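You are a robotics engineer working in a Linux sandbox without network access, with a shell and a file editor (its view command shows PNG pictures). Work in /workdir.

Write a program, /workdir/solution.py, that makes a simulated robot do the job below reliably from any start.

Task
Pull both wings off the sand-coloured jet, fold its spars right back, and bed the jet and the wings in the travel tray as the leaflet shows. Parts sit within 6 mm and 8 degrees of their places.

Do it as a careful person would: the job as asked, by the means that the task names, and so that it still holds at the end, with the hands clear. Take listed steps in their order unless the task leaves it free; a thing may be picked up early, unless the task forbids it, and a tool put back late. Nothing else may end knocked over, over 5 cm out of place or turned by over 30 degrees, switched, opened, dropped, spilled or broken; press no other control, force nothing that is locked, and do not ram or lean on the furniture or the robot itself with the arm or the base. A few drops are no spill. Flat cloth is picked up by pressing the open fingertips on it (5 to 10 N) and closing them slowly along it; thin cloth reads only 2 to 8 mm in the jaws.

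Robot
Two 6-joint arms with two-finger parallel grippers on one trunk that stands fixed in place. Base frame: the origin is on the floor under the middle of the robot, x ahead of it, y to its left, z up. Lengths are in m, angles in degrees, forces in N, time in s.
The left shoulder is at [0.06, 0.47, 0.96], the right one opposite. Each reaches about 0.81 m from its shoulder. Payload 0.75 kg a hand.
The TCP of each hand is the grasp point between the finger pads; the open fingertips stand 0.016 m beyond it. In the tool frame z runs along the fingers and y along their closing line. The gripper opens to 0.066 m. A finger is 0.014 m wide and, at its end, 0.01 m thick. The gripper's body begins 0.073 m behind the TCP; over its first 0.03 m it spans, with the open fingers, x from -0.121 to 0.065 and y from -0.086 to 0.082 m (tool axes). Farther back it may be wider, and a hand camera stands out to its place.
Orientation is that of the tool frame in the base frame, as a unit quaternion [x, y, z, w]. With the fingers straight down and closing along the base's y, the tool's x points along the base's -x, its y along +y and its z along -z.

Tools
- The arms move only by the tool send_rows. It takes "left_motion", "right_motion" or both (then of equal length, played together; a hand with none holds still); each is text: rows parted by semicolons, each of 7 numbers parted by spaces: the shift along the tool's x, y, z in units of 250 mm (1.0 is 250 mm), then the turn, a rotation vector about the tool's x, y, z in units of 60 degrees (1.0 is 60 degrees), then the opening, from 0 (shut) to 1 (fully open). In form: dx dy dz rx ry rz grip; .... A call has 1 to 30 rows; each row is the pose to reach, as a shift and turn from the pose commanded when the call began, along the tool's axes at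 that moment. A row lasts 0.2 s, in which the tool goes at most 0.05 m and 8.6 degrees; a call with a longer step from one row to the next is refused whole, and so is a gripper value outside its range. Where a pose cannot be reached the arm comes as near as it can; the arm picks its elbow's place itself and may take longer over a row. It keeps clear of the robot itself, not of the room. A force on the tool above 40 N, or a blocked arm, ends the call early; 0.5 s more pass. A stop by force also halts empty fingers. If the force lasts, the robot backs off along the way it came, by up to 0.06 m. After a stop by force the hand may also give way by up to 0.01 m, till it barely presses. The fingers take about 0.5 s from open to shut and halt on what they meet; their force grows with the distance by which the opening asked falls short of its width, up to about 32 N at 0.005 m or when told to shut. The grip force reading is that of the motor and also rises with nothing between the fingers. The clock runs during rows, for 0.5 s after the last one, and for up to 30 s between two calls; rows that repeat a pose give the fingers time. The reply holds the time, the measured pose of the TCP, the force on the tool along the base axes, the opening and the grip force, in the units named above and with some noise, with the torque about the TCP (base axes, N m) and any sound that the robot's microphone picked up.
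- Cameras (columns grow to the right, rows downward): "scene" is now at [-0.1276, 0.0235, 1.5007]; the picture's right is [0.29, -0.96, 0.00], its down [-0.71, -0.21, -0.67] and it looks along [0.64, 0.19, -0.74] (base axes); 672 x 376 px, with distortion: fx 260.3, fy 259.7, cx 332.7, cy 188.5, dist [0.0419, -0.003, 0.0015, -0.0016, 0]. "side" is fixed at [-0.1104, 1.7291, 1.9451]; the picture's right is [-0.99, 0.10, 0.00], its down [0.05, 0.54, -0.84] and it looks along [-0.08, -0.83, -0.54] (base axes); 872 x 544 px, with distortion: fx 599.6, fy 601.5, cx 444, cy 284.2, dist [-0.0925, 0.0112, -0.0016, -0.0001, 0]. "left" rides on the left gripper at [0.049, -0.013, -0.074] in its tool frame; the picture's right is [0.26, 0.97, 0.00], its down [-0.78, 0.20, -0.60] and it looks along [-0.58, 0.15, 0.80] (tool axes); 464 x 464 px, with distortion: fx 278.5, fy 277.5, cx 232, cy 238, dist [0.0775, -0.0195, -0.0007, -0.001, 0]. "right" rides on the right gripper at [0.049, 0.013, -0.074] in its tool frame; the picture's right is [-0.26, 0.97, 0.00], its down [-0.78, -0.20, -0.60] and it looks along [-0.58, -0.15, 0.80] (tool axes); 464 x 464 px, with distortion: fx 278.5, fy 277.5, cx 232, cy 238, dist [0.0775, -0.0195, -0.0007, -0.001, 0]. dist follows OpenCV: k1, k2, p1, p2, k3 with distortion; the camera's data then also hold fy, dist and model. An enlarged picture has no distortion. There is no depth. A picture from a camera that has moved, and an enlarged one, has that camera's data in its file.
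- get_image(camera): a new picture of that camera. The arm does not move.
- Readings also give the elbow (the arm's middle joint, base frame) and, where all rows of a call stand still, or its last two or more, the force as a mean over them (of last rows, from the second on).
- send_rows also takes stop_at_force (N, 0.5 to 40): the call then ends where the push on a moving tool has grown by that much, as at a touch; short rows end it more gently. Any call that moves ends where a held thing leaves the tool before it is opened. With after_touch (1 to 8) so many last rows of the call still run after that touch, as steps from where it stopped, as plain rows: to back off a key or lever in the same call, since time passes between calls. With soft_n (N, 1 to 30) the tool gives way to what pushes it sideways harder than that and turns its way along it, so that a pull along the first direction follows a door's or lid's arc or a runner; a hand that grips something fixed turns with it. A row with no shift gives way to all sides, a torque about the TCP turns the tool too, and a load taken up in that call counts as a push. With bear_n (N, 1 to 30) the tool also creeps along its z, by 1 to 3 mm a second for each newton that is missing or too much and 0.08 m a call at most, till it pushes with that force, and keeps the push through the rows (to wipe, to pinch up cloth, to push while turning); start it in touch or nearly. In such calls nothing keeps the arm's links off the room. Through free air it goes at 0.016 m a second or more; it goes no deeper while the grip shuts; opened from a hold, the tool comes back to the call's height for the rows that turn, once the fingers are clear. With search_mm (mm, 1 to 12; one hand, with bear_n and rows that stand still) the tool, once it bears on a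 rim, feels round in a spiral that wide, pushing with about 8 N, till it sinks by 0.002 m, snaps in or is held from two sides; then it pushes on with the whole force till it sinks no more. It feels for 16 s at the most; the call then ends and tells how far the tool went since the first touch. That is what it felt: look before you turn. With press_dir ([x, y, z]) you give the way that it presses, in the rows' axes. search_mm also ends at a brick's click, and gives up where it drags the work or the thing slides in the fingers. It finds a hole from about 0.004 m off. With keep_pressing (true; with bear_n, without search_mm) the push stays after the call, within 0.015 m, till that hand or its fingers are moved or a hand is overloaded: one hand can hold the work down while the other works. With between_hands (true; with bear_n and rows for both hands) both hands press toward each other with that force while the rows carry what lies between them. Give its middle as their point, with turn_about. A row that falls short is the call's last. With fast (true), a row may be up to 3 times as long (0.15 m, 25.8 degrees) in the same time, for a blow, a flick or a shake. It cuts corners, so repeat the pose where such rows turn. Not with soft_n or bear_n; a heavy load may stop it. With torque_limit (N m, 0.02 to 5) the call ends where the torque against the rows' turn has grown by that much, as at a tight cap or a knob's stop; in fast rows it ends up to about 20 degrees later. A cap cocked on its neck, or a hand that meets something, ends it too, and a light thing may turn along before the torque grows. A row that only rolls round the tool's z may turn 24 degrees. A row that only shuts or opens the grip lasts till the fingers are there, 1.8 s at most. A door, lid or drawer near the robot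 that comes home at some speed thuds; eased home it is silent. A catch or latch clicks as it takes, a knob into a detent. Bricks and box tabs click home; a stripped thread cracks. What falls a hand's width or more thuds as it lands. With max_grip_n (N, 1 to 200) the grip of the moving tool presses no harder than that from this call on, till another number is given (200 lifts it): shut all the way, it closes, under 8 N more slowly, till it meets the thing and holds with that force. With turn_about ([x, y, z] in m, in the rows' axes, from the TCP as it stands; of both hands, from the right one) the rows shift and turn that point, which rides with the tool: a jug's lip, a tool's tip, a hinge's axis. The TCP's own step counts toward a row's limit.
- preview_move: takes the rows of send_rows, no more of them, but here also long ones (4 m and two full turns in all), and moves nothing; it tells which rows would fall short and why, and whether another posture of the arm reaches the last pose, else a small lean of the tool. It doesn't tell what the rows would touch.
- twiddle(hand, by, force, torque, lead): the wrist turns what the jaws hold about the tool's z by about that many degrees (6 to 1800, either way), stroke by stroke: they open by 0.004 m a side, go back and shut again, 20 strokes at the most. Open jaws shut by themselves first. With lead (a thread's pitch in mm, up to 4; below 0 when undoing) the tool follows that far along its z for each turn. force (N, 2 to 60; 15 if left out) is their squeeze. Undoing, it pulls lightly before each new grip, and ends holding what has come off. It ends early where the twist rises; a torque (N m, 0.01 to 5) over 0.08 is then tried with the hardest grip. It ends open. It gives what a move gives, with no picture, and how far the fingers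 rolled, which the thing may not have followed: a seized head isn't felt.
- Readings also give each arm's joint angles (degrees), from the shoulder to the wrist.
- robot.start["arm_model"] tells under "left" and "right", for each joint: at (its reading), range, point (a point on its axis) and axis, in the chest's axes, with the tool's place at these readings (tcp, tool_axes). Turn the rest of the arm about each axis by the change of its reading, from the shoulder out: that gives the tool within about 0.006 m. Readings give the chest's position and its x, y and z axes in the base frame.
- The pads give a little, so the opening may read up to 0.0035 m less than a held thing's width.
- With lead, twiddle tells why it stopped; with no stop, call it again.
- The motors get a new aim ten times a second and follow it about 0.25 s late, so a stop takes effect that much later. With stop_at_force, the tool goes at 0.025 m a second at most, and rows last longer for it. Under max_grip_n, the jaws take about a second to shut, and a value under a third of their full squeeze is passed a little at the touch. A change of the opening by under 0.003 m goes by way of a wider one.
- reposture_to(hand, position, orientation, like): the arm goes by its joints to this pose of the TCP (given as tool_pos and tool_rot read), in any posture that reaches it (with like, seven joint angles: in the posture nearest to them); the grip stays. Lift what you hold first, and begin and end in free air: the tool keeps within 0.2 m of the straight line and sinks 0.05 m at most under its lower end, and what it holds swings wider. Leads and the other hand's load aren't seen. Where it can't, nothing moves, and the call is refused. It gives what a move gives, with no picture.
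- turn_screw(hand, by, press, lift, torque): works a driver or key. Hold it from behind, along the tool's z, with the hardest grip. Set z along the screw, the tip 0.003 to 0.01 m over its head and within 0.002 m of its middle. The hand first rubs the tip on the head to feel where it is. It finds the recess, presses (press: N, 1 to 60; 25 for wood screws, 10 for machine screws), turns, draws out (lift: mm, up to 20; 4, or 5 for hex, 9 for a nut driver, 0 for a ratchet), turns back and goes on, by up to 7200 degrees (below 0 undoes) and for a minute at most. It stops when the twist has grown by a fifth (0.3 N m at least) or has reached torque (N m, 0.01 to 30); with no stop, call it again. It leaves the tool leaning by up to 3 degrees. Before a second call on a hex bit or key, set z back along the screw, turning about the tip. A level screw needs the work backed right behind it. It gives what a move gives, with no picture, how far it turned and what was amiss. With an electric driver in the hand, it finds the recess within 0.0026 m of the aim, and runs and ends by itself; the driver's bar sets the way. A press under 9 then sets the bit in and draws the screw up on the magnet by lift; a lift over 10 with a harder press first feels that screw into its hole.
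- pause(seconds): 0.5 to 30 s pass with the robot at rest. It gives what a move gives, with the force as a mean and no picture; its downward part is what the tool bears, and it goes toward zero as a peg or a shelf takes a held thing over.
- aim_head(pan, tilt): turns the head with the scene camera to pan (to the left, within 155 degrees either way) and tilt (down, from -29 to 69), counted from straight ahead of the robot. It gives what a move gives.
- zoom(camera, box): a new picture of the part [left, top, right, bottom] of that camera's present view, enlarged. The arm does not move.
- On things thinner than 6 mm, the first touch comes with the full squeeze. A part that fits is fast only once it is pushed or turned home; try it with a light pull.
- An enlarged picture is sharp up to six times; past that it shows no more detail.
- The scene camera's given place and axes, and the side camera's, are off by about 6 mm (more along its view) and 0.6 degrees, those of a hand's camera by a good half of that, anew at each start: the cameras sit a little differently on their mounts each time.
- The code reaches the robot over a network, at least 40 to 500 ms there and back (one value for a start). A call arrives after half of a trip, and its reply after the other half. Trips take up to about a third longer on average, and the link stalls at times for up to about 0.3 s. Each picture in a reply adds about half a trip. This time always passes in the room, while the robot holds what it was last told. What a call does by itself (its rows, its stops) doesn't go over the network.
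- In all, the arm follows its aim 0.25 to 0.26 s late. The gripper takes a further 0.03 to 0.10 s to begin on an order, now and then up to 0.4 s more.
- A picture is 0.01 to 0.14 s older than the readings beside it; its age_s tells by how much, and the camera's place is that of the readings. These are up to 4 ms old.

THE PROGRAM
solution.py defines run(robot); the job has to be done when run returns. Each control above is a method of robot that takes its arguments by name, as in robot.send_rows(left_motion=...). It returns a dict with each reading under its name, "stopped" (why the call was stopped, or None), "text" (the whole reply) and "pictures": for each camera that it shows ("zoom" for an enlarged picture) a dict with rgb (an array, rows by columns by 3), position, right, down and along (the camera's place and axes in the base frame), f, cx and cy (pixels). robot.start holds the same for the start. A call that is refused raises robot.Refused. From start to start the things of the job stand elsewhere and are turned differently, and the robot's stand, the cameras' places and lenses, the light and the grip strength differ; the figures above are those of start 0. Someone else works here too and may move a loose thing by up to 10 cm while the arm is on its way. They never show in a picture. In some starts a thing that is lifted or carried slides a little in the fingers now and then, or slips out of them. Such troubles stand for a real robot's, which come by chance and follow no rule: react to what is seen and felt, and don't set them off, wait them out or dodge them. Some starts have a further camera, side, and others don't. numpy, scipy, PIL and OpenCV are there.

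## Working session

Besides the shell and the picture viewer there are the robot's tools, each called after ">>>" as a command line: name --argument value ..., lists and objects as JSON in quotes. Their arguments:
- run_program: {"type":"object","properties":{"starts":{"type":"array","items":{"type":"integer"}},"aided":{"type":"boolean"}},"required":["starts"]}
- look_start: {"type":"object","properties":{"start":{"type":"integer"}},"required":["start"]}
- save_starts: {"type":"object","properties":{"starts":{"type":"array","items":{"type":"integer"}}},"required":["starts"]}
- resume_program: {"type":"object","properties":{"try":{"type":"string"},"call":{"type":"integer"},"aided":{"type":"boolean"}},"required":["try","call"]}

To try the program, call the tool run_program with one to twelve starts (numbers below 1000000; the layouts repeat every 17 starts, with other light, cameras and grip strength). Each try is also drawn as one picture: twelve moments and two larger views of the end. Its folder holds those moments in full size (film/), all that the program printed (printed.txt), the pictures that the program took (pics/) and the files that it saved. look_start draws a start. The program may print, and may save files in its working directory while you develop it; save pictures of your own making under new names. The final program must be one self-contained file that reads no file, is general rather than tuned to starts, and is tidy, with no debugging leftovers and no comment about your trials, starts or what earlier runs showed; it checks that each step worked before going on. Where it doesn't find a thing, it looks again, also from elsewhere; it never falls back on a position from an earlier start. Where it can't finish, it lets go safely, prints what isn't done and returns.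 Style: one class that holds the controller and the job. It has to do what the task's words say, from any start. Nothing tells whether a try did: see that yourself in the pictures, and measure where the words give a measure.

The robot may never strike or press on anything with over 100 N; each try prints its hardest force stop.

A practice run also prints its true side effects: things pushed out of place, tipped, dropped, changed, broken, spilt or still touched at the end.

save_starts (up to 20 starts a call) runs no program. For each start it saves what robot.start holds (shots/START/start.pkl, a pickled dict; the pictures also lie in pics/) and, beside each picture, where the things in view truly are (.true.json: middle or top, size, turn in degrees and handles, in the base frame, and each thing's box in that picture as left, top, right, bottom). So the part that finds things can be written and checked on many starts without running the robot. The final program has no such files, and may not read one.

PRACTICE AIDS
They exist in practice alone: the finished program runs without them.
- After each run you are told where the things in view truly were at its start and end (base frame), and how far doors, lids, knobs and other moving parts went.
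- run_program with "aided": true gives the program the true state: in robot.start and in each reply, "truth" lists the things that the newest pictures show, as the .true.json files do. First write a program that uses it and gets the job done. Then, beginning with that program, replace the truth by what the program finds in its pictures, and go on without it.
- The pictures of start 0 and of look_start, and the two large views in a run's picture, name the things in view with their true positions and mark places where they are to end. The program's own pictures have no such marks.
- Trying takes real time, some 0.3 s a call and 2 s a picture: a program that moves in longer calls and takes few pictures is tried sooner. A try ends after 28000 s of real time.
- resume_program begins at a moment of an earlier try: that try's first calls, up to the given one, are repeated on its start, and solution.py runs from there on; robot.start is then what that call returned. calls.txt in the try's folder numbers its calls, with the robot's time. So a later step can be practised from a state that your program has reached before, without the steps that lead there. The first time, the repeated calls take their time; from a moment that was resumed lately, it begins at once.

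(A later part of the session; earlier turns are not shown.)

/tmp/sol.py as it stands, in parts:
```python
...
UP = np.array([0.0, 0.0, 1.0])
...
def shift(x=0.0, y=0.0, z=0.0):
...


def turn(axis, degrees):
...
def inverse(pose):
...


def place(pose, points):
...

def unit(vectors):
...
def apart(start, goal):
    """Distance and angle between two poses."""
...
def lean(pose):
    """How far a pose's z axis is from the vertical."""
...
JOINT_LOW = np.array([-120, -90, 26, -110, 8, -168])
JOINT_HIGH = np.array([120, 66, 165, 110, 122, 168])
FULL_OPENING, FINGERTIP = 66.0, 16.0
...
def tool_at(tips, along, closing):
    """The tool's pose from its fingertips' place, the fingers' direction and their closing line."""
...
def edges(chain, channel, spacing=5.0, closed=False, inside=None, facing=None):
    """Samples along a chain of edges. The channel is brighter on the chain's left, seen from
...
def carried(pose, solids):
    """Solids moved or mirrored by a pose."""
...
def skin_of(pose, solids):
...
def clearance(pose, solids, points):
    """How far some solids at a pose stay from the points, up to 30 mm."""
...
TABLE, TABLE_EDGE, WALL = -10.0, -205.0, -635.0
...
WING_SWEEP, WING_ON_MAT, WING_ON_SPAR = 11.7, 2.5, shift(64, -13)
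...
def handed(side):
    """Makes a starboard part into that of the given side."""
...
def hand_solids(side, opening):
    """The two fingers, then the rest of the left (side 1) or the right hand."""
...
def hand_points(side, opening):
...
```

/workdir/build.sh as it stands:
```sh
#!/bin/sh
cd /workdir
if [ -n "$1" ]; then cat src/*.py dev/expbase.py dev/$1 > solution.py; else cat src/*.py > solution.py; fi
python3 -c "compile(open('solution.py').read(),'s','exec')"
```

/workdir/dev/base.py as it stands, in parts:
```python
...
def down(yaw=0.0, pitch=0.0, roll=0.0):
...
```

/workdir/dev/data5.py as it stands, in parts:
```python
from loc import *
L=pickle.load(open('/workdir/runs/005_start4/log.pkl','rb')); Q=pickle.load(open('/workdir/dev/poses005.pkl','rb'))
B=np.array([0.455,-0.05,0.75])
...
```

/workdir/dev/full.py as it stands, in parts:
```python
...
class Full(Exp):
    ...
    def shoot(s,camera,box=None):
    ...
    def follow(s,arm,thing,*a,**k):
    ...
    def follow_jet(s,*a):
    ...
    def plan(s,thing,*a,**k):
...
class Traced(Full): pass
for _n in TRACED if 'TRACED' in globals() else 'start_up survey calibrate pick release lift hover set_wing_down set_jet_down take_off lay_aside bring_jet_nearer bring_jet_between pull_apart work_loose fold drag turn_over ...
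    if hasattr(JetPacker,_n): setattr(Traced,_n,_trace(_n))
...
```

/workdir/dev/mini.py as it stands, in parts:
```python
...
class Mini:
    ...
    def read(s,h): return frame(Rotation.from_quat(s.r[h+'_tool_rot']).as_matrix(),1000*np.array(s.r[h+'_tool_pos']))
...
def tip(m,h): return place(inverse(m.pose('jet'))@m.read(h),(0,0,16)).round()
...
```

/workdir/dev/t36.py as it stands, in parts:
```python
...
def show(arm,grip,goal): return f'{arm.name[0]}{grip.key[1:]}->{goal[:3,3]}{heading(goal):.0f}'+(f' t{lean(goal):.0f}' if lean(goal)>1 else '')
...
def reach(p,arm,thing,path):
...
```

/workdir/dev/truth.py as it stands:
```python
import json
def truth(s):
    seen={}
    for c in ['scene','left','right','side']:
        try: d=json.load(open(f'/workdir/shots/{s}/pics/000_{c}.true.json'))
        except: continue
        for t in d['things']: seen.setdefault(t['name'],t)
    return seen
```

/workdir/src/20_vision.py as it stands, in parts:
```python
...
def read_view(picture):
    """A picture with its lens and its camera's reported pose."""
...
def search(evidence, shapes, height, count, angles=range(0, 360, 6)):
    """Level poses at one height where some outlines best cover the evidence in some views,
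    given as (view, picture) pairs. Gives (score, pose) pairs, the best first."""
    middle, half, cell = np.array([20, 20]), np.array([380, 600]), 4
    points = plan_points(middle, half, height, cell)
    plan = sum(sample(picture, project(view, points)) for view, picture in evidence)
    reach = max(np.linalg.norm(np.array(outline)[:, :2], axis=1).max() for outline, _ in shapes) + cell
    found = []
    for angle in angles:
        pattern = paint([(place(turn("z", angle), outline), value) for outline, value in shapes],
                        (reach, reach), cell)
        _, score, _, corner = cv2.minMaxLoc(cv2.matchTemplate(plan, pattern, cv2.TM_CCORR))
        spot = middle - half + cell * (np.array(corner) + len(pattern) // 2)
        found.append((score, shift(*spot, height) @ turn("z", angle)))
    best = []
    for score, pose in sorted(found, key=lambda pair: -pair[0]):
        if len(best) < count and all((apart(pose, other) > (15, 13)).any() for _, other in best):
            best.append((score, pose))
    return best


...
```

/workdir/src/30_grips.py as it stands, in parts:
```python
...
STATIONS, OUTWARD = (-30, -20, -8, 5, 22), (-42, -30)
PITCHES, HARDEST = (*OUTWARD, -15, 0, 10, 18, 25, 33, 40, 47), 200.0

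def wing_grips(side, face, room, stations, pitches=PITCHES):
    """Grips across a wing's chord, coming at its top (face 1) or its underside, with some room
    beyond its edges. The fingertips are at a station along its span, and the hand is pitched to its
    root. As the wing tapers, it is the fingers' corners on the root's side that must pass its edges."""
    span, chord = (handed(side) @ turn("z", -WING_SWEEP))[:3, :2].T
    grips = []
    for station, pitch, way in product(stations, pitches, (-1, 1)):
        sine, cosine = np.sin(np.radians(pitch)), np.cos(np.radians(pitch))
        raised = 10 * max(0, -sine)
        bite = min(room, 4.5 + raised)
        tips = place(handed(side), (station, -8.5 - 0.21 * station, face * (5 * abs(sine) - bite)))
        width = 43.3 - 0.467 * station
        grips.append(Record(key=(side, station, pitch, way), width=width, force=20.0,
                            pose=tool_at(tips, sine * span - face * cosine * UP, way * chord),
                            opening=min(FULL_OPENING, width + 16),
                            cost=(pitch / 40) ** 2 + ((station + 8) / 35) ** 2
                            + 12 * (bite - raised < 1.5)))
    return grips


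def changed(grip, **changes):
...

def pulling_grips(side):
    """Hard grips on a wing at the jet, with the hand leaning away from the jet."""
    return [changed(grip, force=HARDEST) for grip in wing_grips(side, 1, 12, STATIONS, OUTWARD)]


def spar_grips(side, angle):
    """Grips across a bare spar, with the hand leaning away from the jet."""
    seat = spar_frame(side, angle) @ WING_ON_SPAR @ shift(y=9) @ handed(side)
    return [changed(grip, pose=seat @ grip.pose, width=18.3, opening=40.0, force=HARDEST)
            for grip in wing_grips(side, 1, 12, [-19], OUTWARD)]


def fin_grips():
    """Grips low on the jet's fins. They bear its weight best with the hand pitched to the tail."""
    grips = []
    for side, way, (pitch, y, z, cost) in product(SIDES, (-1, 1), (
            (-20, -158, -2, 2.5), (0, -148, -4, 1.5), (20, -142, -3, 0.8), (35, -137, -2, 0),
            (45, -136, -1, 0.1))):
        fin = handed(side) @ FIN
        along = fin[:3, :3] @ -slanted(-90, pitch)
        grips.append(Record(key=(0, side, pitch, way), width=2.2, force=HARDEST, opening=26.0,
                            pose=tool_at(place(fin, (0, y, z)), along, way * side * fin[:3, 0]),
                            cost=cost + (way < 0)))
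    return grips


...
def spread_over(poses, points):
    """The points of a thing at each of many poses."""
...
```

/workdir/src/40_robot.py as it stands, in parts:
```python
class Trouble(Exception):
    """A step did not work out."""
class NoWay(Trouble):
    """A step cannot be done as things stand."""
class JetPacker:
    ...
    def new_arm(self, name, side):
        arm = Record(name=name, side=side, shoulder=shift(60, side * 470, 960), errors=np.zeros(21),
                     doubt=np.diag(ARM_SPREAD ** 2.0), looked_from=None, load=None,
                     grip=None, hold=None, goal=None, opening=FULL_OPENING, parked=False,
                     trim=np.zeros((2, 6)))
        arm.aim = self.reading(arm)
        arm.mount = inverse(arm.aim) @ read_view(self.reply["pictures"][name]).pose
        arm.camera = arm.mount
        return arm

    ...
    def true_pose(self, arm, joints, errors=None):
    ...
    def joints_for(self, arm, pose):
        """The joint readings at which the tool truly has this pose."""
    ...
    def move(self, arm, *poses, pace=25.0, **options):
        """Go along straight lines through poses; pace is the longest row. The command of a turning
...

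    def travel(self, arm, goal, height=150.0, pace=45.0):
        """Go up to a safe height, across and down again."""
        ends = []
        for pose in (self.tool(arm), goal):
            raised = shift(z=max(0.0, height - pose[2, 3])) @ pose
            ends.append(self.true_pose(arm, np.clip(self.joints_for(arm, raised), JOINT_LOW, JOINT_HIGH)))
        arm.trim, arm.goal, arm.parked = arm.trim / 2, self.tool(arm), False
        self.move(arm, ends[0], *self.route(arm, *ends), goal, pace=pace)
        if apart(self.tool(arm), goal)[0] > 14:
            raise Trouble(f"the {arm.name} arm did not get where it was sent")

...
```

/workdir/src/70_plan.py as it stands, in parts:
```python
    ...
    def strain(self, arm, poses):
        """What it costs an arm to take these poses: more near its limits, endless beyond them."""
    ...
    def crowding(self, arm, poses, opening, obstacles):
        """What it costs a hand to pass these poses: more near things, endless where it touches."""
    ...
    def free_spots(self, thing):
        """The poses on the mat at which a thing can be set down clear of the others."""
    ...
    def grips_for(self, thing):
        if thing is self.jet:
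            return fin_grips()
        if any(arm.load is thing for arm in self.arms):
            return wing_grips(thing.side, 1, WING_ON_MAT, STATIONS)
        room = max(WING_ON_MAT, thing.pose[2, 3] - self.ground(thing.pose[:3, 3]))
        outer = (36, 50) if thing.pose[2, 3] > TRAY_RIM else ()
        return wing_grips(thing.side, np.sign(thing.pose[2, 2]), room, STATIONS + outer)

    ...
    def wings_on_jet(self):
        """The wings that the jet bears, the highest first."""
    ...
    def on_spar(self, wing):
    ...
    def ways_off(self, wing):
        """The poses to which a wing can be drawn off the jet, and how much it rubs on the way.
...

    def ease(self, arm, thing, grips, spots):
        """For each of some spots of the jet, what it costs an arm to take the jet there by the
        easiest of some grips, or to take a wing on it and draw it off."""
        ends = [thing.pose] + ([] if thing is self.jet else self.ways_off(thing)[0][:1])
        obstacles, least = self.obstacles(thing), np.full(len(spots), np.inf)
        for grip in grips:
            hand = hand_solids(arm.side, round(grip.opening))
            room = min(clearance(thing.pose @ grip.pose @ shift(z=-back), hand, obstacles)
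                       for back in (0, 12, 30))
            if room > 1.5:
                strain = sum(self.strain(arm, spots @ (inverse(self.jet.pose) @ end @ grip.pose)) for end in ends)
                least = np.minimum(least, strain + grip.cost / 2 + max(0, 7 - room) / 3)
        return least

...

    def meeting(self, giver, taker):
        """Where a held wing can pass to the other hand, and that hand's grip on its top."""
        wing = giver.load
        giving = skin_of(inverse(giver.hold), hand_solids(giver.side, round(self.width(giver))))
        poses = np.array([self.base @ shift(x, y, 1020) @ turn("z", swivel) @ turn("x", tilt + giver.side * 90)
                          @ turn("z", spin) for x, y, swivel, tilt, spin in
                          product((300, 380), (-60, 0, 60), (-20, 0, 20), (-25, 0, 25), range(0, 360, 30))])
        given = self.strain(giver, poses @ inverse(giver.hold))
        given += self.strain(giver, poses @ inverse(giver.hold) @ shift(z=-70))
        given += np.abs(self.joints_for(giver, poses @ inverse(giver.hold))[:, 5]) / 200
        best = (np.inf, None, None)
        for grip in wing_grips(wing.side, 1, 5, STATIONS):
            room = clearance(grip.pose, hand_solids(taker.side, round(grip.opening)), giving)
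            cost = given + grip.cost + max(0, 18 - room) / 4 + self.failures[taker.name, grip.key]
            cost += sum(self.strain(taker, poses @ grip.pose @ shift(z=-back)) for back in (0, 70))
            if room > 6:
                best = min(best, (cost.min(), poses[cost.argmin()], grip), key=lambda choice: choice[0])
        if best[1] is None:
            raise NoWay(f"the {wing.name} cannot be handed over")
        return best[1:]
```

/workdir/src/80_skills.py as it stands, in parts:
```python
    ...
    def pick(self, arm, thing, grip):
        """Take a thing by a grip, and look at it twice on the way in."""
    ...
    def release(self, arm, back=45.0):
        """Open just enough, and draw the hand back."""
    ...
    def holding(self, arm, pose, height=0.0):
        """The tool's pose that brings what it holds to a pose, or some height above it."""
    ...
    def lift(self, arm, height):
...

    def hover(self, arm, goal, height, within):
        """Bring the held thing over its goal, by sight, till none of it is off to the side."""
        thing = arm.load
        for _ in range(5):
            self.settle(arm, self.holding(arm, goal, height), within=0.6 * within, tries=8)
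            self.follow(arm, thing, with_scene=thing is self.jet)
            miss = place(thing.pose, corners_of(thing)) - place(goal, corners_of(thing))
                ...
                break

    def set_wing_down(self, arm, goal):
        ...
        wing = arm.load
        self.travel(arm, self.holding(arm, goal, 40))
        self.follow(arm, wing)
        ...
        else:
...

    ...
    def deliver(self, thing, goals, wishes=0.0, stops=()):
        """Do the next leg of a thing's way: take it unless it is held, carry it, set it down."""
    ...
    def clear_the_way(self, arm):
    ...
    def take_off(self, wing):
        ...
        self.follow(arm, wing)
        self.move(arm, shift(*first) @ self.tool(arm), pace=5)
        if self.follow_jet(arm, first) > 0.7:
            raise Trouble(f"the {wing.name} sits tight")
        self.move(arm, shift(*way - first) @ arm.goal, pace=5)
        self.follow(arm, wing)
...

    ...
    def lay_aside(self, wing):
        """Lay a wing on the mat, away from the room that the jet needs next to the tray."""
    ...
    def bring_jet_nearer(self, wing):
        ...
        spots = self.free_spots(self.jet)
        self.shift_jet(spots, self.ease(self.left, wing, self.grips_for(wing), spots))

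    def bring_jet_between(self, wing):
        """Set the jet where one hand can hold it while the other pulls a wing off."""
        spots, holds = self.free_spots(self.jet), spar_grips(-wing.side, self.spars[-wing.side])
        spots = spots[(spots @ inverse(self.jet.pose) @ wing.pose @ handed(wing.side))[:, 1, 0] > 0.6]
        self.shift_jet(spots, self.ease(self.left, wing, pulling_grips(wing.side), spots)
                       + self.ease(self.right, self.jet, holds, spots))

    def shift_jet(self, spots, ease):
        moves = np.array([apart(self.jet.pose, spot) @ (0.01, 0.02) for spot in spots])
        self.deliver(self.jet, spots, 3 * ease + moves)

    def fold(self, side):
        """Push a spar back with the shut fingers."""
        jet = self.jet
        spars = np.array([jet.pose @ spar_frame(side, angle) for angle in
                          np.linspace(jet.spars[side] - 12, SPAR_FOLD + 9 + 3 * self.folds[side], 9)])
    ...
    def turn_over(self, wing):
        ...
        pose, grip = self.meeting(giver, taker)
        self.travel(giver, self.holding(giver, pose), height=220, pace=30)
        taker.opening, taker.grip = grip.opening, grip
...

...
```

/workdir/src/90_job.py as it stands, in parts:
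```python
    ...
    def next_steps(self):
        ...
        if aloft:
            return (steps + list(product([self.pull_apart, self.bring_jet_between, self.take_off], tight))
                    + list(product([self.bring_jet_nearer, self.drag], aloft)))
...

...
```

```bash
cd /workdir; cat > /tmp/ed.py <<'E'
import re,sys
def sub(f,a,b):
    p='/workdir/src/'+f; s=open(p).read()
    assert s.count(a)==1,(f,s.count(a),a[:60]); open(p,'w').write(s.replace(a,b))
def fn(f,name,new):
    "replace a whole def (top-level or method) by new text"
    p='/workdir/src/'+f; s=open(p).read()
    m=re.search(r'^( *)def '+name+r'\(',s,re.M); assert m,(f,name); ind=m.group(1)
    e=re.compile(r'^(?=\S)' if not ind else r'^(?= {0,%d}\S)'%len(ind),re.M).search(s,s.index('\n',m.start())+1)
    end=e.start() if e else len(s); old=s[m.start():end]; tail=old[len(old.rstrip('\n')):]
    open(p,'w').write(s[:m.start()]+(new.strip('\n')+tail if new.strip() else '')+s[end:])
E
cp /tmp/ed.py dev/ed.py; cat > /tmp/p.py <<'E'
import sys; sys.path.insert(0,'/workdir/dev')
from ed import *
fn('30_grips.py','wing_grips','''
def wing_grips(side, face, room, stations, pitches=PITCHES):
    """Grips across a wing's chord, coming at its top (face 1) or its underside, with some room
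    beyond its edges. The fingertips are at a station along its span, and the hand is pitched to its
    root. As the wing tapers, it is the fingers' corners on the root's side that must pass its edges."""
    span, chord = (handed(side) @ turn("z", -WING_SWEEP))[:3, :2].T
    grips = []
    for station, pitch, way, deep in product(stations, pitches, (-1, 1), {False, room > 12}):
        sine, cosine = np.sin(np.radians(pitch)), np.cos(np.radians(pitch))
        raised = 10 * max(0, -sine)
        bite = min(room, 4.5 + 4.5 * deep + raised)
        tips = place(handed(side), (station, -8.5 - 0.21 * station, face * (5 * abs(sine) - bite)))
        width = 41.7 - 0.33 * station
        grips.append(Record(key=(side, station, pitch, way), width=width, force=20.0,
                            pose=tool_at(tips, sine * span - face * cosine * UP, way * chord),
                            opening=min(FULL_OPENING, width + 18),
                            cost=(pitch / 40) ** 2 + ((station + 8) / 35) ** 2 + (not deep)
                            + 12 * (bite - raised < 1.5)))
    return grips
''')
fn('30_grips.py','pulling_grips','''
def pulling_grips(side):
    """Hard grips near a wing's tip."""
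    return [changed(grip, force=HARDEST) for grip in wing_grips(side, 1, 20, [42], (-15, 0, 10, 18, 25, 33))]
''')
fn('30_grips.py','spar_grips','')
sub('30_grips.py','def fin_grips():','def fin_grips(least_pitch=-90):')
sub('30_grips.py','''                            cost=cost + (way < 0)))
    return grips''','''                            cost=cost + (way < 0)))
    return [grip for grip in grips if grip.key[2] >= least_pitch]''')
sub('40_robot.py','read_view(self.reply["pictures"][name]).pose','self.shoot(name).pose')
fn('40_robot.py','route','''
    def route(self, arm, goal, height):
        """Tool poses that lead up to a height, across with the joints turning evenly, and down."""
        first, last = (np.clip(self.joints_for(arm, shift(z=max(0.0, height - pose[2, 3])) @ pose),
                               JOINT_LOW, JOINT_HIGH) for pose in (self.tool(arm), goal))
        start, end = self.true_pose(arm, first), self.true_pose(arm, last)
        count = int(max(np.abs(last - first).max() / 5.5, apart(start, end)[0] / 35)) + 2
        poses = []
        for part in np.linspace(0, 1, count):
            pose = self.true_pose(arm, first + part * (last - first))
            pose[2, 3] = max(pose[2, 3], start[2, 3] + part * (end[2, 3] - start[2, 3]))
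            poses.append(pose)
        return poses + [goal]
''')
fn('40_robot.py','travel','''
    def travel(self, arm, goal, height=150.0, pace=45.0):
        arm.trim, arm.goal, arm.parked = arm.trim / 2, self.tool(arm), False
        self.move(arm, *self.route(arm, goal, height), pace=pace)
        if apart(self.tool(arm), goal)[0] > 14:
            raise Trouble(f"the {arm.name} arm did not get where it was sent")
''')
fn('70_plan.py','meeting','''
    def meeting(self, giver, taker):
        """Where, low over the mat, a held wing can pass to the other hand, and that hand's grip."""
        def effort(arm, tools):
            lowest = spread_over(tools, hand_points(arm.side, 66)[:64])[..., 2].min(1)
            return (self.strain(arm, tools) + self.strain(arm, tools @ shift(z=-70))
                    + np.where(lowest > 20, 0, np.inf))

        wing, obstacles, hold = giver.load, self.obstacles(giver.load), inverse(giver.hold)
        poses = np.array([shift(x, y, z) @ turn("z", swivel) @ turn("x", tilt + giver.side * 90) @ turn("z", spin)
                          for x, y, z, swivel, tilt, spin in
                          product((-80, -10), (70, 140), (90, 130, 180), (-25, 0, 25), (-25, 0, 25), range(0, 360, 30))])
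        given = (effort(giver, poses @ hold) + poses[:, 2, 3] / 40
                 + np.abs(self.joints_for(giver, poses @ hold)[:, 5]) / 200)
        poses, given = poses[np.isfinite(given)], given[np.isfinite(given)]
        giving = skin_of(hold, hand_solids(giver.side, round(self.width(giver))))
        choices = []
        for grip in wing_grips(wing.side, 1, 5, STATIONS):
            room = clearance(grip.pose, hand_solids(taker.side, round(grip.opening)), giving)
            cost = (given + effort(taker, poses @ grip.pose) + grip.cost + max(0, 18 - room) / 4
                    + self.failures[taker.name, grip.key])
            choices += [(cost[k], poses[k], grip) for k in cost.argsort()[:20] if room > 6 and cost[k] < np.inf]
        for _, pose, grip in sorted(choices, key=lambda choice: choice[0]):
            if clearance(pose, wing.solids, obstacles) > 15 and not any(
                    self.crowding(arm, [tool, tool @ shift(z=-70)], FULL_OPENING, obstacles)
                    for arm, tool in ((giver, pose @ hold), (taker, pose @ grip.pose))):
                return pose, grip
        raise NoWay(f"the {wing.name} cannot be handed over")
''')
sub('70_plan.py','''    def ease(self, arm''','''    def between_hands(self, wing, spots):
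        """Whether, with the jet at some spots, a wing on it lies to the left of its fins."""
        points = spread_over(spots, [place(inverse(self.jet.pose), wing.pose[:3, 3]), (0, -140, 60)])
        return points[:, 0, 1] > points[:, 1, 1] + 30

    def ease(self, arm''')
sub('80_skills.py','''    def hover(self''','''    def carry(self, arm, pose):
        """Take the held wing to a pose, as low as there is room for it and the hand."""
        solids = hand_solids(arm.side, round(self.width(arm))) + carried(arm.hold, arm.load.solids)
        corners, obstacles = np.vstack([each.corners for each in solids]), self.obstacles(arm.load)

        def room(tool):
            return min(clearance(tool, solids, obstacles), place(tool, corners)[:, 2].min())

        goal = self.holding(arm, pose)
        needed = min(18, room(self.tool(arm)) - 1, room(goal) - 1)
        for height in (60, 80, 110, 150, 200):
            if min(map(room, self.route(arm, goal, height))) > needed:
                break
        self.travel(arm, goal, height, pace=30)

    def hover(self''')
sub('80_skills.py','self.travel(arm, self.holding(arm, goal, 40))','self.carry(arm, shift(z=35) @ goal)')
sub('80_skills.py','self.travel(giver, self.holding(giver, pose), height=220, pace=30)','self.carry(giver, pose)')
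sub('80_skills.py','''        self.move(arm, shift(*first) @ self.tool(arm), pace=5)
        if self.follow_jet(arm, first) > 0.7:
            raise Trouble(f"the {wing.name} sits tight")
''','''        for rise in (0, 14):
            self.move(arm, shift(z=rise) @ self.tool(arm), shift(*first + rise * UP) @ self.tool(arm), pace=5)
            if self.follow_jet(arm, first) < 0.7:
                break
        else:
            raise Trouble(f"the {wing.name} sits tight")
''')
fn('80_skills.py','pull_apart','''
    def tug(self, path, patience):
        """Draw the wing in the left hand through some poses on the jet in the right one. The soft arm
        pulls the harder the farther its command leads, and the lead grows while the wing sticks.
        Tells whether the wing got to the end."""
        arm, holder = self.arms
        path = inverse(self.jet.pose) @ np.array(path) @ inverse(arm.hold)
        lead = reached = stuck = 0
        while stuck < patience and reached < len(path) - 1:
            tools = self.tool(holder) @ holder.hold @ path
            at = np.linalg.norm(tools[:, :3, 3] - self.tool(arm)[:3, 3], axis=1).argmin()
            lead = np.clip(lead + 10 - 10 * max(0, at - reached), 8, 55)
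            reached, stuck = max(reached, at), 0 if at > reached else stuck + 1
            onward = unit(np.gradient(tools[:, :3, 3], axis=0)[at]) * lead * (at < len(path) - 1)
            self.move(arm, shift(*onward) @ tools[at], pace=4)
        self.move(arm, self.tool(arm), pace=6)
        self.follow(holder, self.jet)
        self.follow(arm, arm.load)
        return stuck < patience

    def work_loose(self, wing):
        """Pull a tight wing off its spar with the left hand, while the right one holds the jet by a
        fin. A wing that does not come is first swung forward about its root."""
        def straight():
            way = self.ways_off(wing)[0][0][:3, 3] - wing.pose[:3, 3]
            return [shift(*step * unit(way)) @ wing.pose for step in np.arange(0, np.linalg.norm(way) + 15, 5)]

        jet, (arm, holder) = self.jet, self.arms
        if not self.on_spar(wing) or not self.between_hands(wing, np.array([jet.pose]))[0]:
            raise NoWay(f"the {wing.name} is not on a spar between the hands")
        _, grip, _ = self.plan(wing, *self.ways_off(wing), grips=pulling_grips(wing.side), arms=[arm])
        _, hold, _ = self.plan(jet, [jet.pose], grips=fin_grips(20), arms=[holder])
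        seat = inverse(jet.pose) @ wing.pose
        self.clear_the_way(holder)
        self.pick(holder, jet, hold)
        self.follow(holder, jet)
        wing.pose = jet.pose @ seat
        self.pick(arm, wing, grip)
        if not self.tug(straight(), 4):
            root = wing.pose @ handed(wing.side) @ shift(-62, -20)
            self.tug([root @ turn("z", angle) @ inverse(root) @ wing.pose for angle in range(0, 37, 3)], 16)
            self.tug(straight(), 6)
        if clearance(jet.pose, jet.solids, skin_of(wing.pose, wing.solids)) < 1:
            raise Trouble(f"the {wing.name} did not come off")
        holder.goal = self.tool(holder)
        self.release(holder, 60)
        self.lift(arm, 25)
        self.lay_aside(wing)
''')
fn('80_skills.py','bring_jet_between','''
    def bring_jet_between(self, wing):
        """Set the jet where one hand can hold it while the other pulls a wing off its spar."""
        spots = self.free_spots(self.jet)
        spots = spots[self.between_hands(wing, spots) & self.on_spar(wing)]
        self.shift_jet(spots, self.ease(self.left, wing, pulling_grips(wing.side), spots)
                       + self.ease(self.right, self.jet, fin_grips(20), spots))
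''')
fn('80_skills.py','shift_jet','''
    def shift_jet(self, spots, ease):
        """Take the jet to an easy spot nearby, keeping the wings on it away from the table's edge."""
        seats = place(inverse(self.jet.pose), [wing.pose[:3, 3] for wing in self.wings_on_jet()])
        risk = np.clip(TABLE_EDGE + 130 - spread_over(spots, seats)[..., 0].min(1), 0, None) / 10
        moves = np.array([apart(self.jet.pose, spot) @ (0.01, 0.02) for spot in spots])
        self.deliver(self.jet, spots, 3 * ease + moves + risk)
''')
sub('90_job.py','self.pull_apart','self.work_loose')
sub('20_vision.py','np.array([20, 20]), np.array([380, 600]), 4','np.array([-20, 20]), np.array([420, 600]), 4')
E
python3 /tmp/p.py; ./build.sh full.py; cd dev; cat t36.py
```

```text
from lib import *
from truth import truth
np.set_printoptions(precision=0)
def world(s):
    st=pickle.load(open(f'/workdir/shots/{s}/start.pkl','rb'))
    p=JetPacker(Record(start=st)); T=truth(s); B=np.array(T['travel board']['centre'])*1e3+[0,0,3]
    p.base=shift(*-B); p.tray=new_tray(TRAY_ON_MAT)
    j=T['sand-coloured jet']; p.jet=new_jet(shift(*(np.array(j['centre'])*1e3-B)[:2])@turn('z',j['yaw']+90),p.spars)
    for side,n in SIDES.items():
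        w=T.get(f'sand-coloured {n} wing')
        if w: p.wings[side]=new_wing(side,shift(*(np.array(w['centre'])*1e3-B))@turn('z',w['yaw']+90)@turn('x',180*(w['tilt']>90)))
    F=pickle.load(open('found9.pkl','rb')).get(s%17)
    if F:
        if s%17==13: p.jet.pose=F['jet']
        for side,w in p.wings.items():
            if s%17==7 and side==1: continue
            t=T[f'sand-coloured {SIDES[side]} wing']
            if 1<t['tilt']<90: w.pose=frame(F['wings'][side][:3,:3],w.pose[:3,3]-(0,0,0.4))
            elif w.pose[2,3]<4: w.pose[2,3]=2.5
        if s%17==7: p.wings[1].pose=frame(F['wings'][1][:3,:3],p.wings[1].pose[:3,3]) if s!=7 else shift(111,123,2.5)@turn('z',-61)@turn('x',180)
    for w in p.wings.values(): w.level=lean(w.pose)<1
    return p
def show(arm,grip,goal): return f'{arm.name[0]}{grip.key[1:]}->{goal[:3,3]}{heading(goal):.0f}'+(f' t{lean(goal):.0f}' if lean(goal)>1 else '')
def deliver(p,thing,goals,wishes=0.,stops=()):
    t=time.time(); arm,grip,goal=p.plan(thing,goals,wishes,stops); print('    ',thing.name,show(arm,grip,goal),'%.1fs'%(time.time()-t))
    if thing is p.jet:
        for w in p.wings_on_jet(): w.pose=goal@inverse(thing.pose)@w.pose
    thing.pose=goal if p.ground(goal[:3,3])<=0 else p.beds(thing)[0][0]; arm.load=None
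def take_off(p,wing):
    arm,grip,g=p.plan(wing,*p.ways_off(wing)); way=g[:3,3]-wing.pose[:3,3]
    print('     off',wing.name,way,show(arm,grip,g)); wing.pose=shift(z=25)@g; arm.load,arm.grip,arm.hold=wing,grip,inverse(grip.pose); p.lay_aside(wing)
def pull_apart(p,wing):
    jet, holds = p.jet, spar_grips(-wing.side, p.spars[-wing.side])
    if (wing.pose @ handed(wing.side))[1, 0] < 0.5: raise NoWay('x')
    arm, holder = p.arms
    _, grip, g = p.plan(wing, *p.ways_off(wing), grips=pulling_grips(wing.side), arms=[arm])
    _, hold, _ = p.plan(jet, [jet.pose], grips=holds, arms=[holder])
    print('     apart',wing.name,g[:3,3]-wing.pose[:3,3],show(arm,grip,g),holder.name,hold.key)
    wing.pose=shift(z=25)@g; arm.load,arm.grip,arm.hold=wing,grip,inverse(grip.pose); p.lay_aside(wing)
def reach(p,arm,thing,path):
    print('     fingers',thing.name,arm.name,'lean %.0f'%lean(path[0]),path[-1][:3,3]-path[0][:3,3])
    if thing is not p.jet: thing.pose=shift(*(path[-1][:3,3]-path[0][:3,3]))@thing.pose
    return path
def fold(p,side):
    _fold(p,side); p.spars[side]=48; p.jet.solids=new_jet(p.jet.pose,p.spars).solids
_fold=JetPacker.fold
def turn_over(p,wing):
    grips=wing_grips(wing.side, -1, WING_ON_MAT, [22])
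    giver, grip, _ = p.plan(wing, [shift(z=30) @ wing.pose], grips=grips); taker=p.right if giver is p.left else p.left
    giver.load,giver.grip,giver.hold=wing,grip,inverse(grip.pose); p.reply=dict(p.reply,left_width=grip.width/1e3)
    pose,g=p.meeting(giver,taker); print('     flip',grip.key,g.key,p.joints_for(giver,pose@grip.pose),p.joints_for(taker,pose@g.pose)); giver.load=None; wing.pose=pose
    taker.load,taker.grip,taker.hold=wing,g,inverse(g.pose); p.stow(wing)
if __name__=='__main__':
  JetPacker.deliver=deliver; JetPacker.take_off=take_off; JetPacker.fold=fold; JetPacker.turn_over=turn_over; JetPacker.pull_apart=pull_apart
  JetPacker.reach_with_fingers=reach; JetPacker.move=JetPacker.settle=lambda *a,**k:0
  for s in map(int,sys.argv[1:]):
    p=world(s); print(s,-p.base[:2,3])
    for k in range(12):
        if not p.undone(): break
        for st,x in p.next_steps():
            try: st(x); break
            except NoWay as e: print('    NOWAY',st.__name__,e); p.left.load=p.right.load=None
        else: break
```

```bash
cd /workdir/dev; sed -i 's/JetPacker(Record(start=st))/JetPacker(Record(start=st,get_image=lambda camera: st))/' lib.py t36.py; python3 - <<'E'
s=open('t36.py').read()
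a=s.index('def pull_apart'); b=s.index('def reach(')
s=s[:a]+'''def work_loose(p,wing):
    jet=p.jet; arm, holder = p.arms
    if not p.on_spar(wing) or not p.between_hands(wing,np.array([jet.pose]))[0]: raise NoWay('x')
    _, grip, g = p.plan(wing, *p.ways_off(wing), grips=pulling_grips(wing.side), arms=[arm])
    _, hold, _ = p.plan(jet, [jet.pose], grips=fin_grips(20), arms=[holder])
    root = wing.pose @ handed(wing.side) @ shift(-62, -20)
    print('     loose',wing.name,g[:3,3]-wing.pose[:3,3],show(arm,grip,g),holder.name,hold.key,np.round([p.strain(arm,root@turn('z',a)@inverse(root)@wing.pose@grip.pose) for a in (0,18,36,60)],1).tolist())
    wing.pose=shift(z=25)@g; arm.load,arm.grip,arm.hold=wing,grip,inverse(grip.pose); p.lay_aside(wing)
'''+s[b:]
s=s.replace('JetPacker.pull_apart=pull_apart','JetPacker.work_loose=work_loose')
s=s.replace("pose,g=p.meeting(giver,taker); print('     flip',grip.key,g.key,","t=time.time(); pose,g=p.meeting(giver,taker); print('     flip %.1fs'%(time.time()-t),grip.key,g.key,pose[:3,3],'leans',[round(lean(pose@x.pose)) for x in (grip,g)],")
open('t36.py','w').write(s)
E
python3 t36.py 0 15 7 12 2>&1 | cut -c1-190
```

```text
0 [505.   0.]
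    NOWAY work_loose no way was found to move the starboard wing
     jet l(-1, 0, 1)->[-100.  280.    0.]0 0.1s
     loose starboard wing [102.   0.   0.] l(42, 25, 1)->[ 97. 239.  44.]12 t3 right (0, -1, 35, 1) [0.0, 0.0, 0.0, 0.0]
     starboard wing l(42, 25, 1)->[-20. 380.   2.]60 0.5s
     fingers jet left lean 0 [  9. -58.   0.]
     fingers jet left lean 0 [-12. -63.   0.]
     jet r(-1, 35, 1)->[ -20. -215.    7.]0 0.1s
     port wing l(-8, 0, -1)->[-120.   80.    2.]-105 0.8s
     port wing r(-8, 18, -1)->[-90. -84.  20.]-90 0.6s
     starboard wing l(-8, 0, -1)->[-120.   80.    2.]90 0.7s
     starboard wing r(-8, 25, 1)->[ 50. -84.  20.]90 0.6s
15 [ 505. -100.]
     off port wing [-30.   0.   2.] l(5, -15, -1)->[-127.  143.   51.]17 t4
     port wing l(5, -15, -1)->[-60. 380.   2.]60 0.3s
    NOWAY work_loose no way was found to move the starboard wing
     jet r(-1, 35, 1)->[-120.  300.    0.]15 0.1s
     loose starboard wing [56. 35.  0.] l(42, 18, -1)->[ 79. 317.  46.]43 t11 right (0, -1, 35, 1) [0.0, 0.0, 0.0, 0.0]
     starboard wing l(42, 18, -1)->[ 20. 380.   2.]90 0.5s
     fingers jet left lean 0 [ 26. -56.   0.]
     fingers jet left lean 0 [  3. -64.   0.]
     jet r(-1, 35, 1)->[ -20. -215.    7.]0 0.1s
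     port wing l(-8, 0, -1)->[-120.  140.    2.]-105 1.1s
     port wing r(-8, 18, -1)->[-90. -84.  20.]-90 0.8s
     starboard wing l(-8, 10, -1)->[-120.  140.    2.]30 1.0s
     starboard wing r(-8, 18, 1)->[ 50. -84.  20.]90 0.9s
7 [505.   0.]
     off port wing [ 0.  0. 18.] l(5, 0, -1)->[-114.  172.   71.]9
     port wing l(5, 0, -1)->[-60. 380.   2.]60 0.2s
     fingers jet left lean 0 [ -7. -59.   0.]
     fingers jet left lean 12 [-23. -57.   0.]
     jet r(-1, 45, 1)->[ -20. -215.    7.]0 0.1s
     flip 0.3s (1, 22, 40, -1) (1, -30, 25, -1) [-80.  70.  90.] leans [51, 66] [-32.  37.  96. -71.  50. -76.] [ 42.  47.  75.  85.  47. -99.]
     starboard wing r(-30, 25, -1)->[-120.   80.    2.]90 0.7s
     starboard wing r(-8, 25, 1)->[ 50. -84.  20.]90 0.6s
     port wing l(-8, 0, -1)->[-120.   80.    2.]-105 0.8s
     port wing r(-8, 18, -1)->[-90. -84.  20.]-90 0.6s
12 [455. -50.]
     fingers jet left lean 0 [-14. -59.   0.]
     fingers jet left lean 24 [-29. -55.   0.]
     jet r(1, 45, 1)->[ -20. -215.    7.]0 0.1s
     starboard wing l(-20, 25, 1)->[-120.   60.    2.]15 0.8s
     starboard wing r(-8, 18, 1)->[ 50. -84.  20.]90 0.7s
     flip 0.3s (-1, 22, 0, -1) (-1, -20, 40, 1) [-10.  70.  90.] leans [65, 77] [-33.  45.  93. -96.  50. 114.] [  32.   55.   71.   91.   66. -107.]
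    NOWAY turn_over no way was found to move the port wing
     fingers port wing left lean 12 [-42.  42.   0.]
     flip 0.3s (-1, 22, 10, -1) (-1, -20, 47, 1) [-80.  70.  90.] leans [56, 70] [-39.  36. 103. -89.  42. 108.] [  37.   45.   88.   90.   60. -111.]
    NOWAY turn_over no way was found to move the port wing
     fingers port wing left lean 0 [16. 58.  0.]
     flip 0.3s (-1, 22, 10, -1) (-1, -20, 47, 1) [-80.  70.  90.] leans [56, 70] [-39.  36. 103. -89.  42. 108.] [  37.   45.   88.   90.   60. -111.]
    NOWAY turn_over no way was found to move the port wing
     fingers port wing left lean 0 [16. 58.  0.]
     flip 0.4s (-1, 22, 10, -1) (-1, -20, 47, 1) [-80.  70.  90.] leans [56, 70] [-39.  36. 103. -89.  42. 108.] [  37.   45.   88.   90.   60. -111.]
    NOWAY turn_over no way was found to move the port wing
     fingers port wing left lean 0 [16. 58.  0.]
     flip 0.4s (-1, 22, 10, -1) (-1, -20, 47, 1) [-80.  70.  90.] leans [56, 70] [-39.  36. 103. -89.  42. 108.] [  37.   45.   88.   90.   60. -111.]
    NOWAY turn_over no way was found to move the port wing
     fingers port wing left lean 0 [16. 58.  0.]
     flip 0.4s (-1, 22, 10, -1) (-1, -20, 47, 1) [-80.  70.  90.] leans [56, 70] [-39.  36. 103. -89.  42. 108.] [  37.   45.   88.   90.   60. -111.]
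    NOWAY turn_over no way was found to move the port wing
     fingers port wing left lean 0 [16. 58.  0.]
     flip 0.4s (-1, 22, 10, -1) (-1, -20, 47, 1) [-80.  70.  90.] leans [56, 70] [-39.  36. 103. -89.  42. 108.] [  37.   45.   88.   90.   60. -111.]
    NOWAY turn_over no way was found to move the port wing
     fingers port wing left lean 0 [16. 58.  0.]
```

```bash
cd /workdir; python3 - <<'E'
import sys; sys.path.insert(0,'/workdir/dev')
from ed import *
sub('70_plan.py','wing_grips(wing.side, 1, 5, STATIONS):','wing_grips(wing.side, 1, 5, STATIONS, (0, 10, 18, 25, 33)):')
E
cd dev; python3 t36.py 12 2>&1 | cut -c1-190 | tail -5; cd ..; ./build.sh full.py
```

```text
     starboard wing l(-20, 25, 1)->[-120.   60.    2.]15 0.8s
     starboard wing r(-8, 18, 1)->[ 50. -84.  20.]90 0.7s
     flip 0.2s (-1, 22, 0, -1) (-1, -20, 33, 1) [-10.  70. 130.] leans [65, 83] [-33.  40.  93. -92.  50. 108.] [  32.   52.   74.   98.   68. -110.]
     port wing r(-20, 33, 1)->[-120.   80.    2.]-90 1.1s
     port wing r(-8, 18, -1)->[-90. -84.  20.]-90 1.0s
```

>>> run_program --starts '[17,15,7,12]' --aided true

```text
start 17: the program ran to its end; ended at 1477 s after 500 calls; force stops 0; side effects: show jet on the floor; show starboard wing on the floor; picture: runs/043_start17/film.png
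truly, at the start (base frame, m): sand-coloured jet middle [0.551, 0.23, 0.8], turned -102.0 degrees; sand-coloured port wing middle [0.394, 0.167, 0.753], turned -97.0 degrees; sand-coloured starboard wing middle [0.635, 0.169, 0.794], turned -90.0 degrees; travel board middle [0.505, 0.0, 0.747], turned -90.0 degrees; port stub spar middle [0.462, 0.199, 0.797], turned to 0.0 degrees (shut 48.0, open 0.0); travel tray middle [0.485, -0.215, 0.763], turned -90.0 degrees
truly, at the end (base frame, m): sand-coloured jet middle [0.405, 0.005, 0.03], turned 53.0 degrees; sand-coloured port wing middle [0.369, 0.145, 0.753], turned 4.0 degrees; sand-coloured starboard wing middle [0.517, -0.085, 0.003], turned 37.0 degrees; travel tray middle [0.485, -0.215, 0.763], turned -90.0 degrees
truly, parts that move: port stub spar turns from 48 (shut) to 0 (open) degrees: 0 at the start, 0 to 0.1 on the way, -0 at the end; starboard stub spar turns from 48 (shut) to 0 (open) degrees: 0 at the start, 0 to 5.4 on the way, 2.3 at the end
A step failed: the left arm halted: stopped in row 5 (left hand): the held thing left the tool; the commanded pose is now the measured one.
A step failed: the left arm halted: stopped in row 7 (left hand): the held thing left the tool; the commanded pose is now the measured one.
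A step failed: no step can be done as things seem to lie.
A step failed: no step can be done as things seem to lie.
A step failed: no step can be done as things seem to lie.
A step failed: no step can be done as things seem to lie.
A step failed: no step can be done as things seem to lie.
A step failed: no step can be done as things seem to lie.
A step failed: no step can be done as things seem to lie.
A step failed: no step can be done as things seem to lie.
A step failed: no step can be done as things seem to lie.
A step failed: no step can be done as things seem to lie.
A step failed: no step can be done as things seem to lie.
A step failed: no step can be done as things seem to lie.
A step failed: no step can be done as things seem to lie.
A step failed: no step can be done as things seem to lie.
A step failed: no step can be done as things seem to lie.
A step failed: no step can be done as things seem to lie.
A step failed: no step can be done as things seem to lie.
A step failed: no step can be done as things seem to lie.
A step failed: no step can be done as things seem to lie.
Not done: the jet was not found.
calls 500 wall 1394 cpu 134

start 15: the program ran to its end; ended at 2208 s after 691 calls; force stops 0; side effects: none; picture: runs/043_start15/film.png
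truly, at the start (base frame, m): sand-coloured jet middle [0.55, 0.168, 0.8], turned -111.0 degrees; sand-coloured port wing middle [0.408, 0.043, 0.8], turned -73.0 degrees; sand-coloured starboard wing middle [0.655, 0.07, 0.796], turned -82.0 degrees; travel board middle [0.505, -0.1, 0.747], turned -90.0 degrees; travel tray middle [0.485, -0.315, 0.763], turned -90.0 degrees; port stub spar middle [0.457, 0.152, 0.797], turned to 0.0 degrees (shut 48.0, open 0.0); starboard stub spar middle [0.608, 0.093, 0.797], turned to 3.3 degrees (shut 48.0, open 0.0)
truly, at the end (base frame, m): sand-coloured jet middle [0.487, -0.313, 0.806], turned -90.0 degrees; sand-coloured port wing middle [0.171, -0.068, 0.049], turned 167.0 degrees; sand-coloured starboard wing middle [0.557, -0.181, 0.772], turned 1.0 degrees; port stub spar middle [0.418, -0.378, 0.803], turned to 47.8 degrees (shut 48.0, open 0.0); starboard stub spar middle [0.556, -0.378, 0.803], turned to 48.0 degrees (shut 48.0, open 0.0); travel tray middle [0.486, -0.314, 0.763], turned -90.0 degrees
truly, parts that move: port stub spar turns from 48 (shut) to 0 (open) degrees: 0 at the start, 0 to 48 on the way, 47.8 at the end; starboard stub spar turns from 48 (shut) to 0 (open) degrees: 3.3 at the start, 3.3 to 48 on the way, 48 at the end
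A step failed: the port wing sits tight.
A step failed: the left arm halted: stopped in row 1 (left hand): the held thing left the tool; the commanded pose is now the measured one.
A step failed: the left arm halted: stopped in row 1 (left hand): the held thing left the tool; the commanded pose is now the measured one.
A step failed: the left arm halted: stopped in row 8 (left hand): the held thing left the tool; the commanded pose is now the measured one.
A step failed: the left arm halted: stopped in row 7 (left hand): the held thing left the tool; the commanded pose is now the measured one.
A step failed: no step can be done as things seem to lie.
A step failed: no step can be done as things seem to lie.
A step failed: no step can be done as things seem to lie.
A step failed: no step can be done as things seem to lie.
A step failed: no step can be done as things seem to lie.
A step failed: no step can be done as things seem to lie.
A step failed: no step can be done as things seem to lie.
A step failed: no step can be done as things seem to lie.
A step failed: no step can be done as things seem to lie.
A step failed: no step can be done as things seem to lie.
Not done: the port wing is not in its bed.
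calls 691 wall 2267 cpu 232

start 7: the program ran to its end; ended at 1016 s after 421 calls; force stops 0; side effects: none; picture: runs/043_start7/film.png
truly, at the start (base frame, m): sand-coloured jet middle [0.51, 0.254, 0.8], turned -105.0 degrees; sand-coloured port wing middle [0.391, 0.172, 0.803], turned -91.0 degrees; sand-coloured starboard wing middle [0.637, 0.17, 0.797], turned -97.0 degrees; port stub spar middle [0.419, 0.229, 0.797], turned to 0.0 degrees (shut 48.0, open 0.0); travel board middle [0.505, 0.0, 0.747], turned -90.0 degrees; travel tray middle [0.485, -0.215, 0.763], turned -90.0 degrees; starboard stub spar middle [0.576, 0.186, 0.797], turned to 1.5 degrees (shut 48.0, open 0.0)
truly, at the end (base frame, m): sand-coloured jet middle [0.485, -0.214, 0.806], turned -90.0 degrees; sand-coloured port wing middle [0.418, -0.083, 0.772], turned 180.0 degrees; sand-coloured starboard wing middle [0.556, -0.085, 0.772], turned 0.0 degrees; port stub spar middle [0.416, -0.279, 0.803], turned to 48.0 degrees (shut 48.0, open 0.0); starboard stub spar middle [0.554, -0.279, 0.803], turned to 48.0 degrees (shut 48.0, open 0.0); travel tray middle [0.486, -0.216, 0.763], turned -90.0 degrees
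truly, parts that move: port stub spar turns from 48 (shut) to 0 (open) degrees: 0 at the start, 0 to 48 on the way, 48 at the end; starboard stub spar turns from 48 (shut) to 0 (open) degrees: 1.5 at the start, 1.5 to 48 on the way, 48 at the end
A step failed: the starboard wing is not where it should be.
A step failed: the left arm halted: stopped in row 6 (left hand): the held thing left the tool; the commanded pose is now the measured one.
A step failed: the fingers missed the starboard wing.
A step failed: the left arm halted: stopped in row 9 (left hand): the held thing left the tool; the commanded pose is now the measured one.
Done: the spars are folded, and the jet and both wings are in the tray.
calls 421 wall 1100 cpu 62

start 12: the program ran to its end; ended at 677 s after 336 calls; force stops 0; side effects: none; picture: runs/043_start12/film.png
truly, at the start (base frame, m): sand-coloured jet middle [0.5, 0.212, 0.8], turned -112.0 degrees; sand-coloured port wing middle [0.342, 0.134, 0.753], turned 134.0 degrees; sand-coloured starboard wing middle [0.584, 0.119, 0.753], turned -90.0 degrees; port stub spar middle [0.406, 0.197, 0.797], turned to 0.0 degrees (shut 48.0, open 0.0); starboard stub spar middle [0.558, 0.137, 0.797], turned to 0.0 degrees (shut 48.0, open 0.0); travel board middle [0.455, -0.05, 0.747], turned -90.0 degrees; travel tray middle [0.435, -0.265, 0.763], turned -90.0 degrees
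truly, at the end (base frame, m): sand-coloured jet middle [0.436, -0.263, 0.806], turned -90.0 degrees; sand-coloured port wing middle [0.367, -0.132, 0.772], turned 180.0 degrees; sand-coloured starboard wing middle [0.507, -0.133, 0.772], turned 0.0 degrees; port stub spar middle [0.367, -0.328, 0.803], turned to 47.7 degrees (shut 48.0, open 0.0); starboard stub spar middle [0.505, -0.328, 0.803], turned to 48.0 degrees (shut 48.0, open 0.0); travel tray middle [0.435, -0.265, 0.763], turned -90.0 degrees
truly, parts that move: port stub spar turns from 48 (shut) to 0 (open) degrees: 0 at the start, 0 to 48 on the way, 47.7 at the end; starboard stub spar turns from 48 (shut) to 0 (open) degrees: 0 at the start, 0 to 48 on the way, 48 at the end
A step failed: the port wing is not where it should be.
Done: the spars are folded, and the jet and both wings are in the tray.
calls 336 wall 853 cpu 42
```

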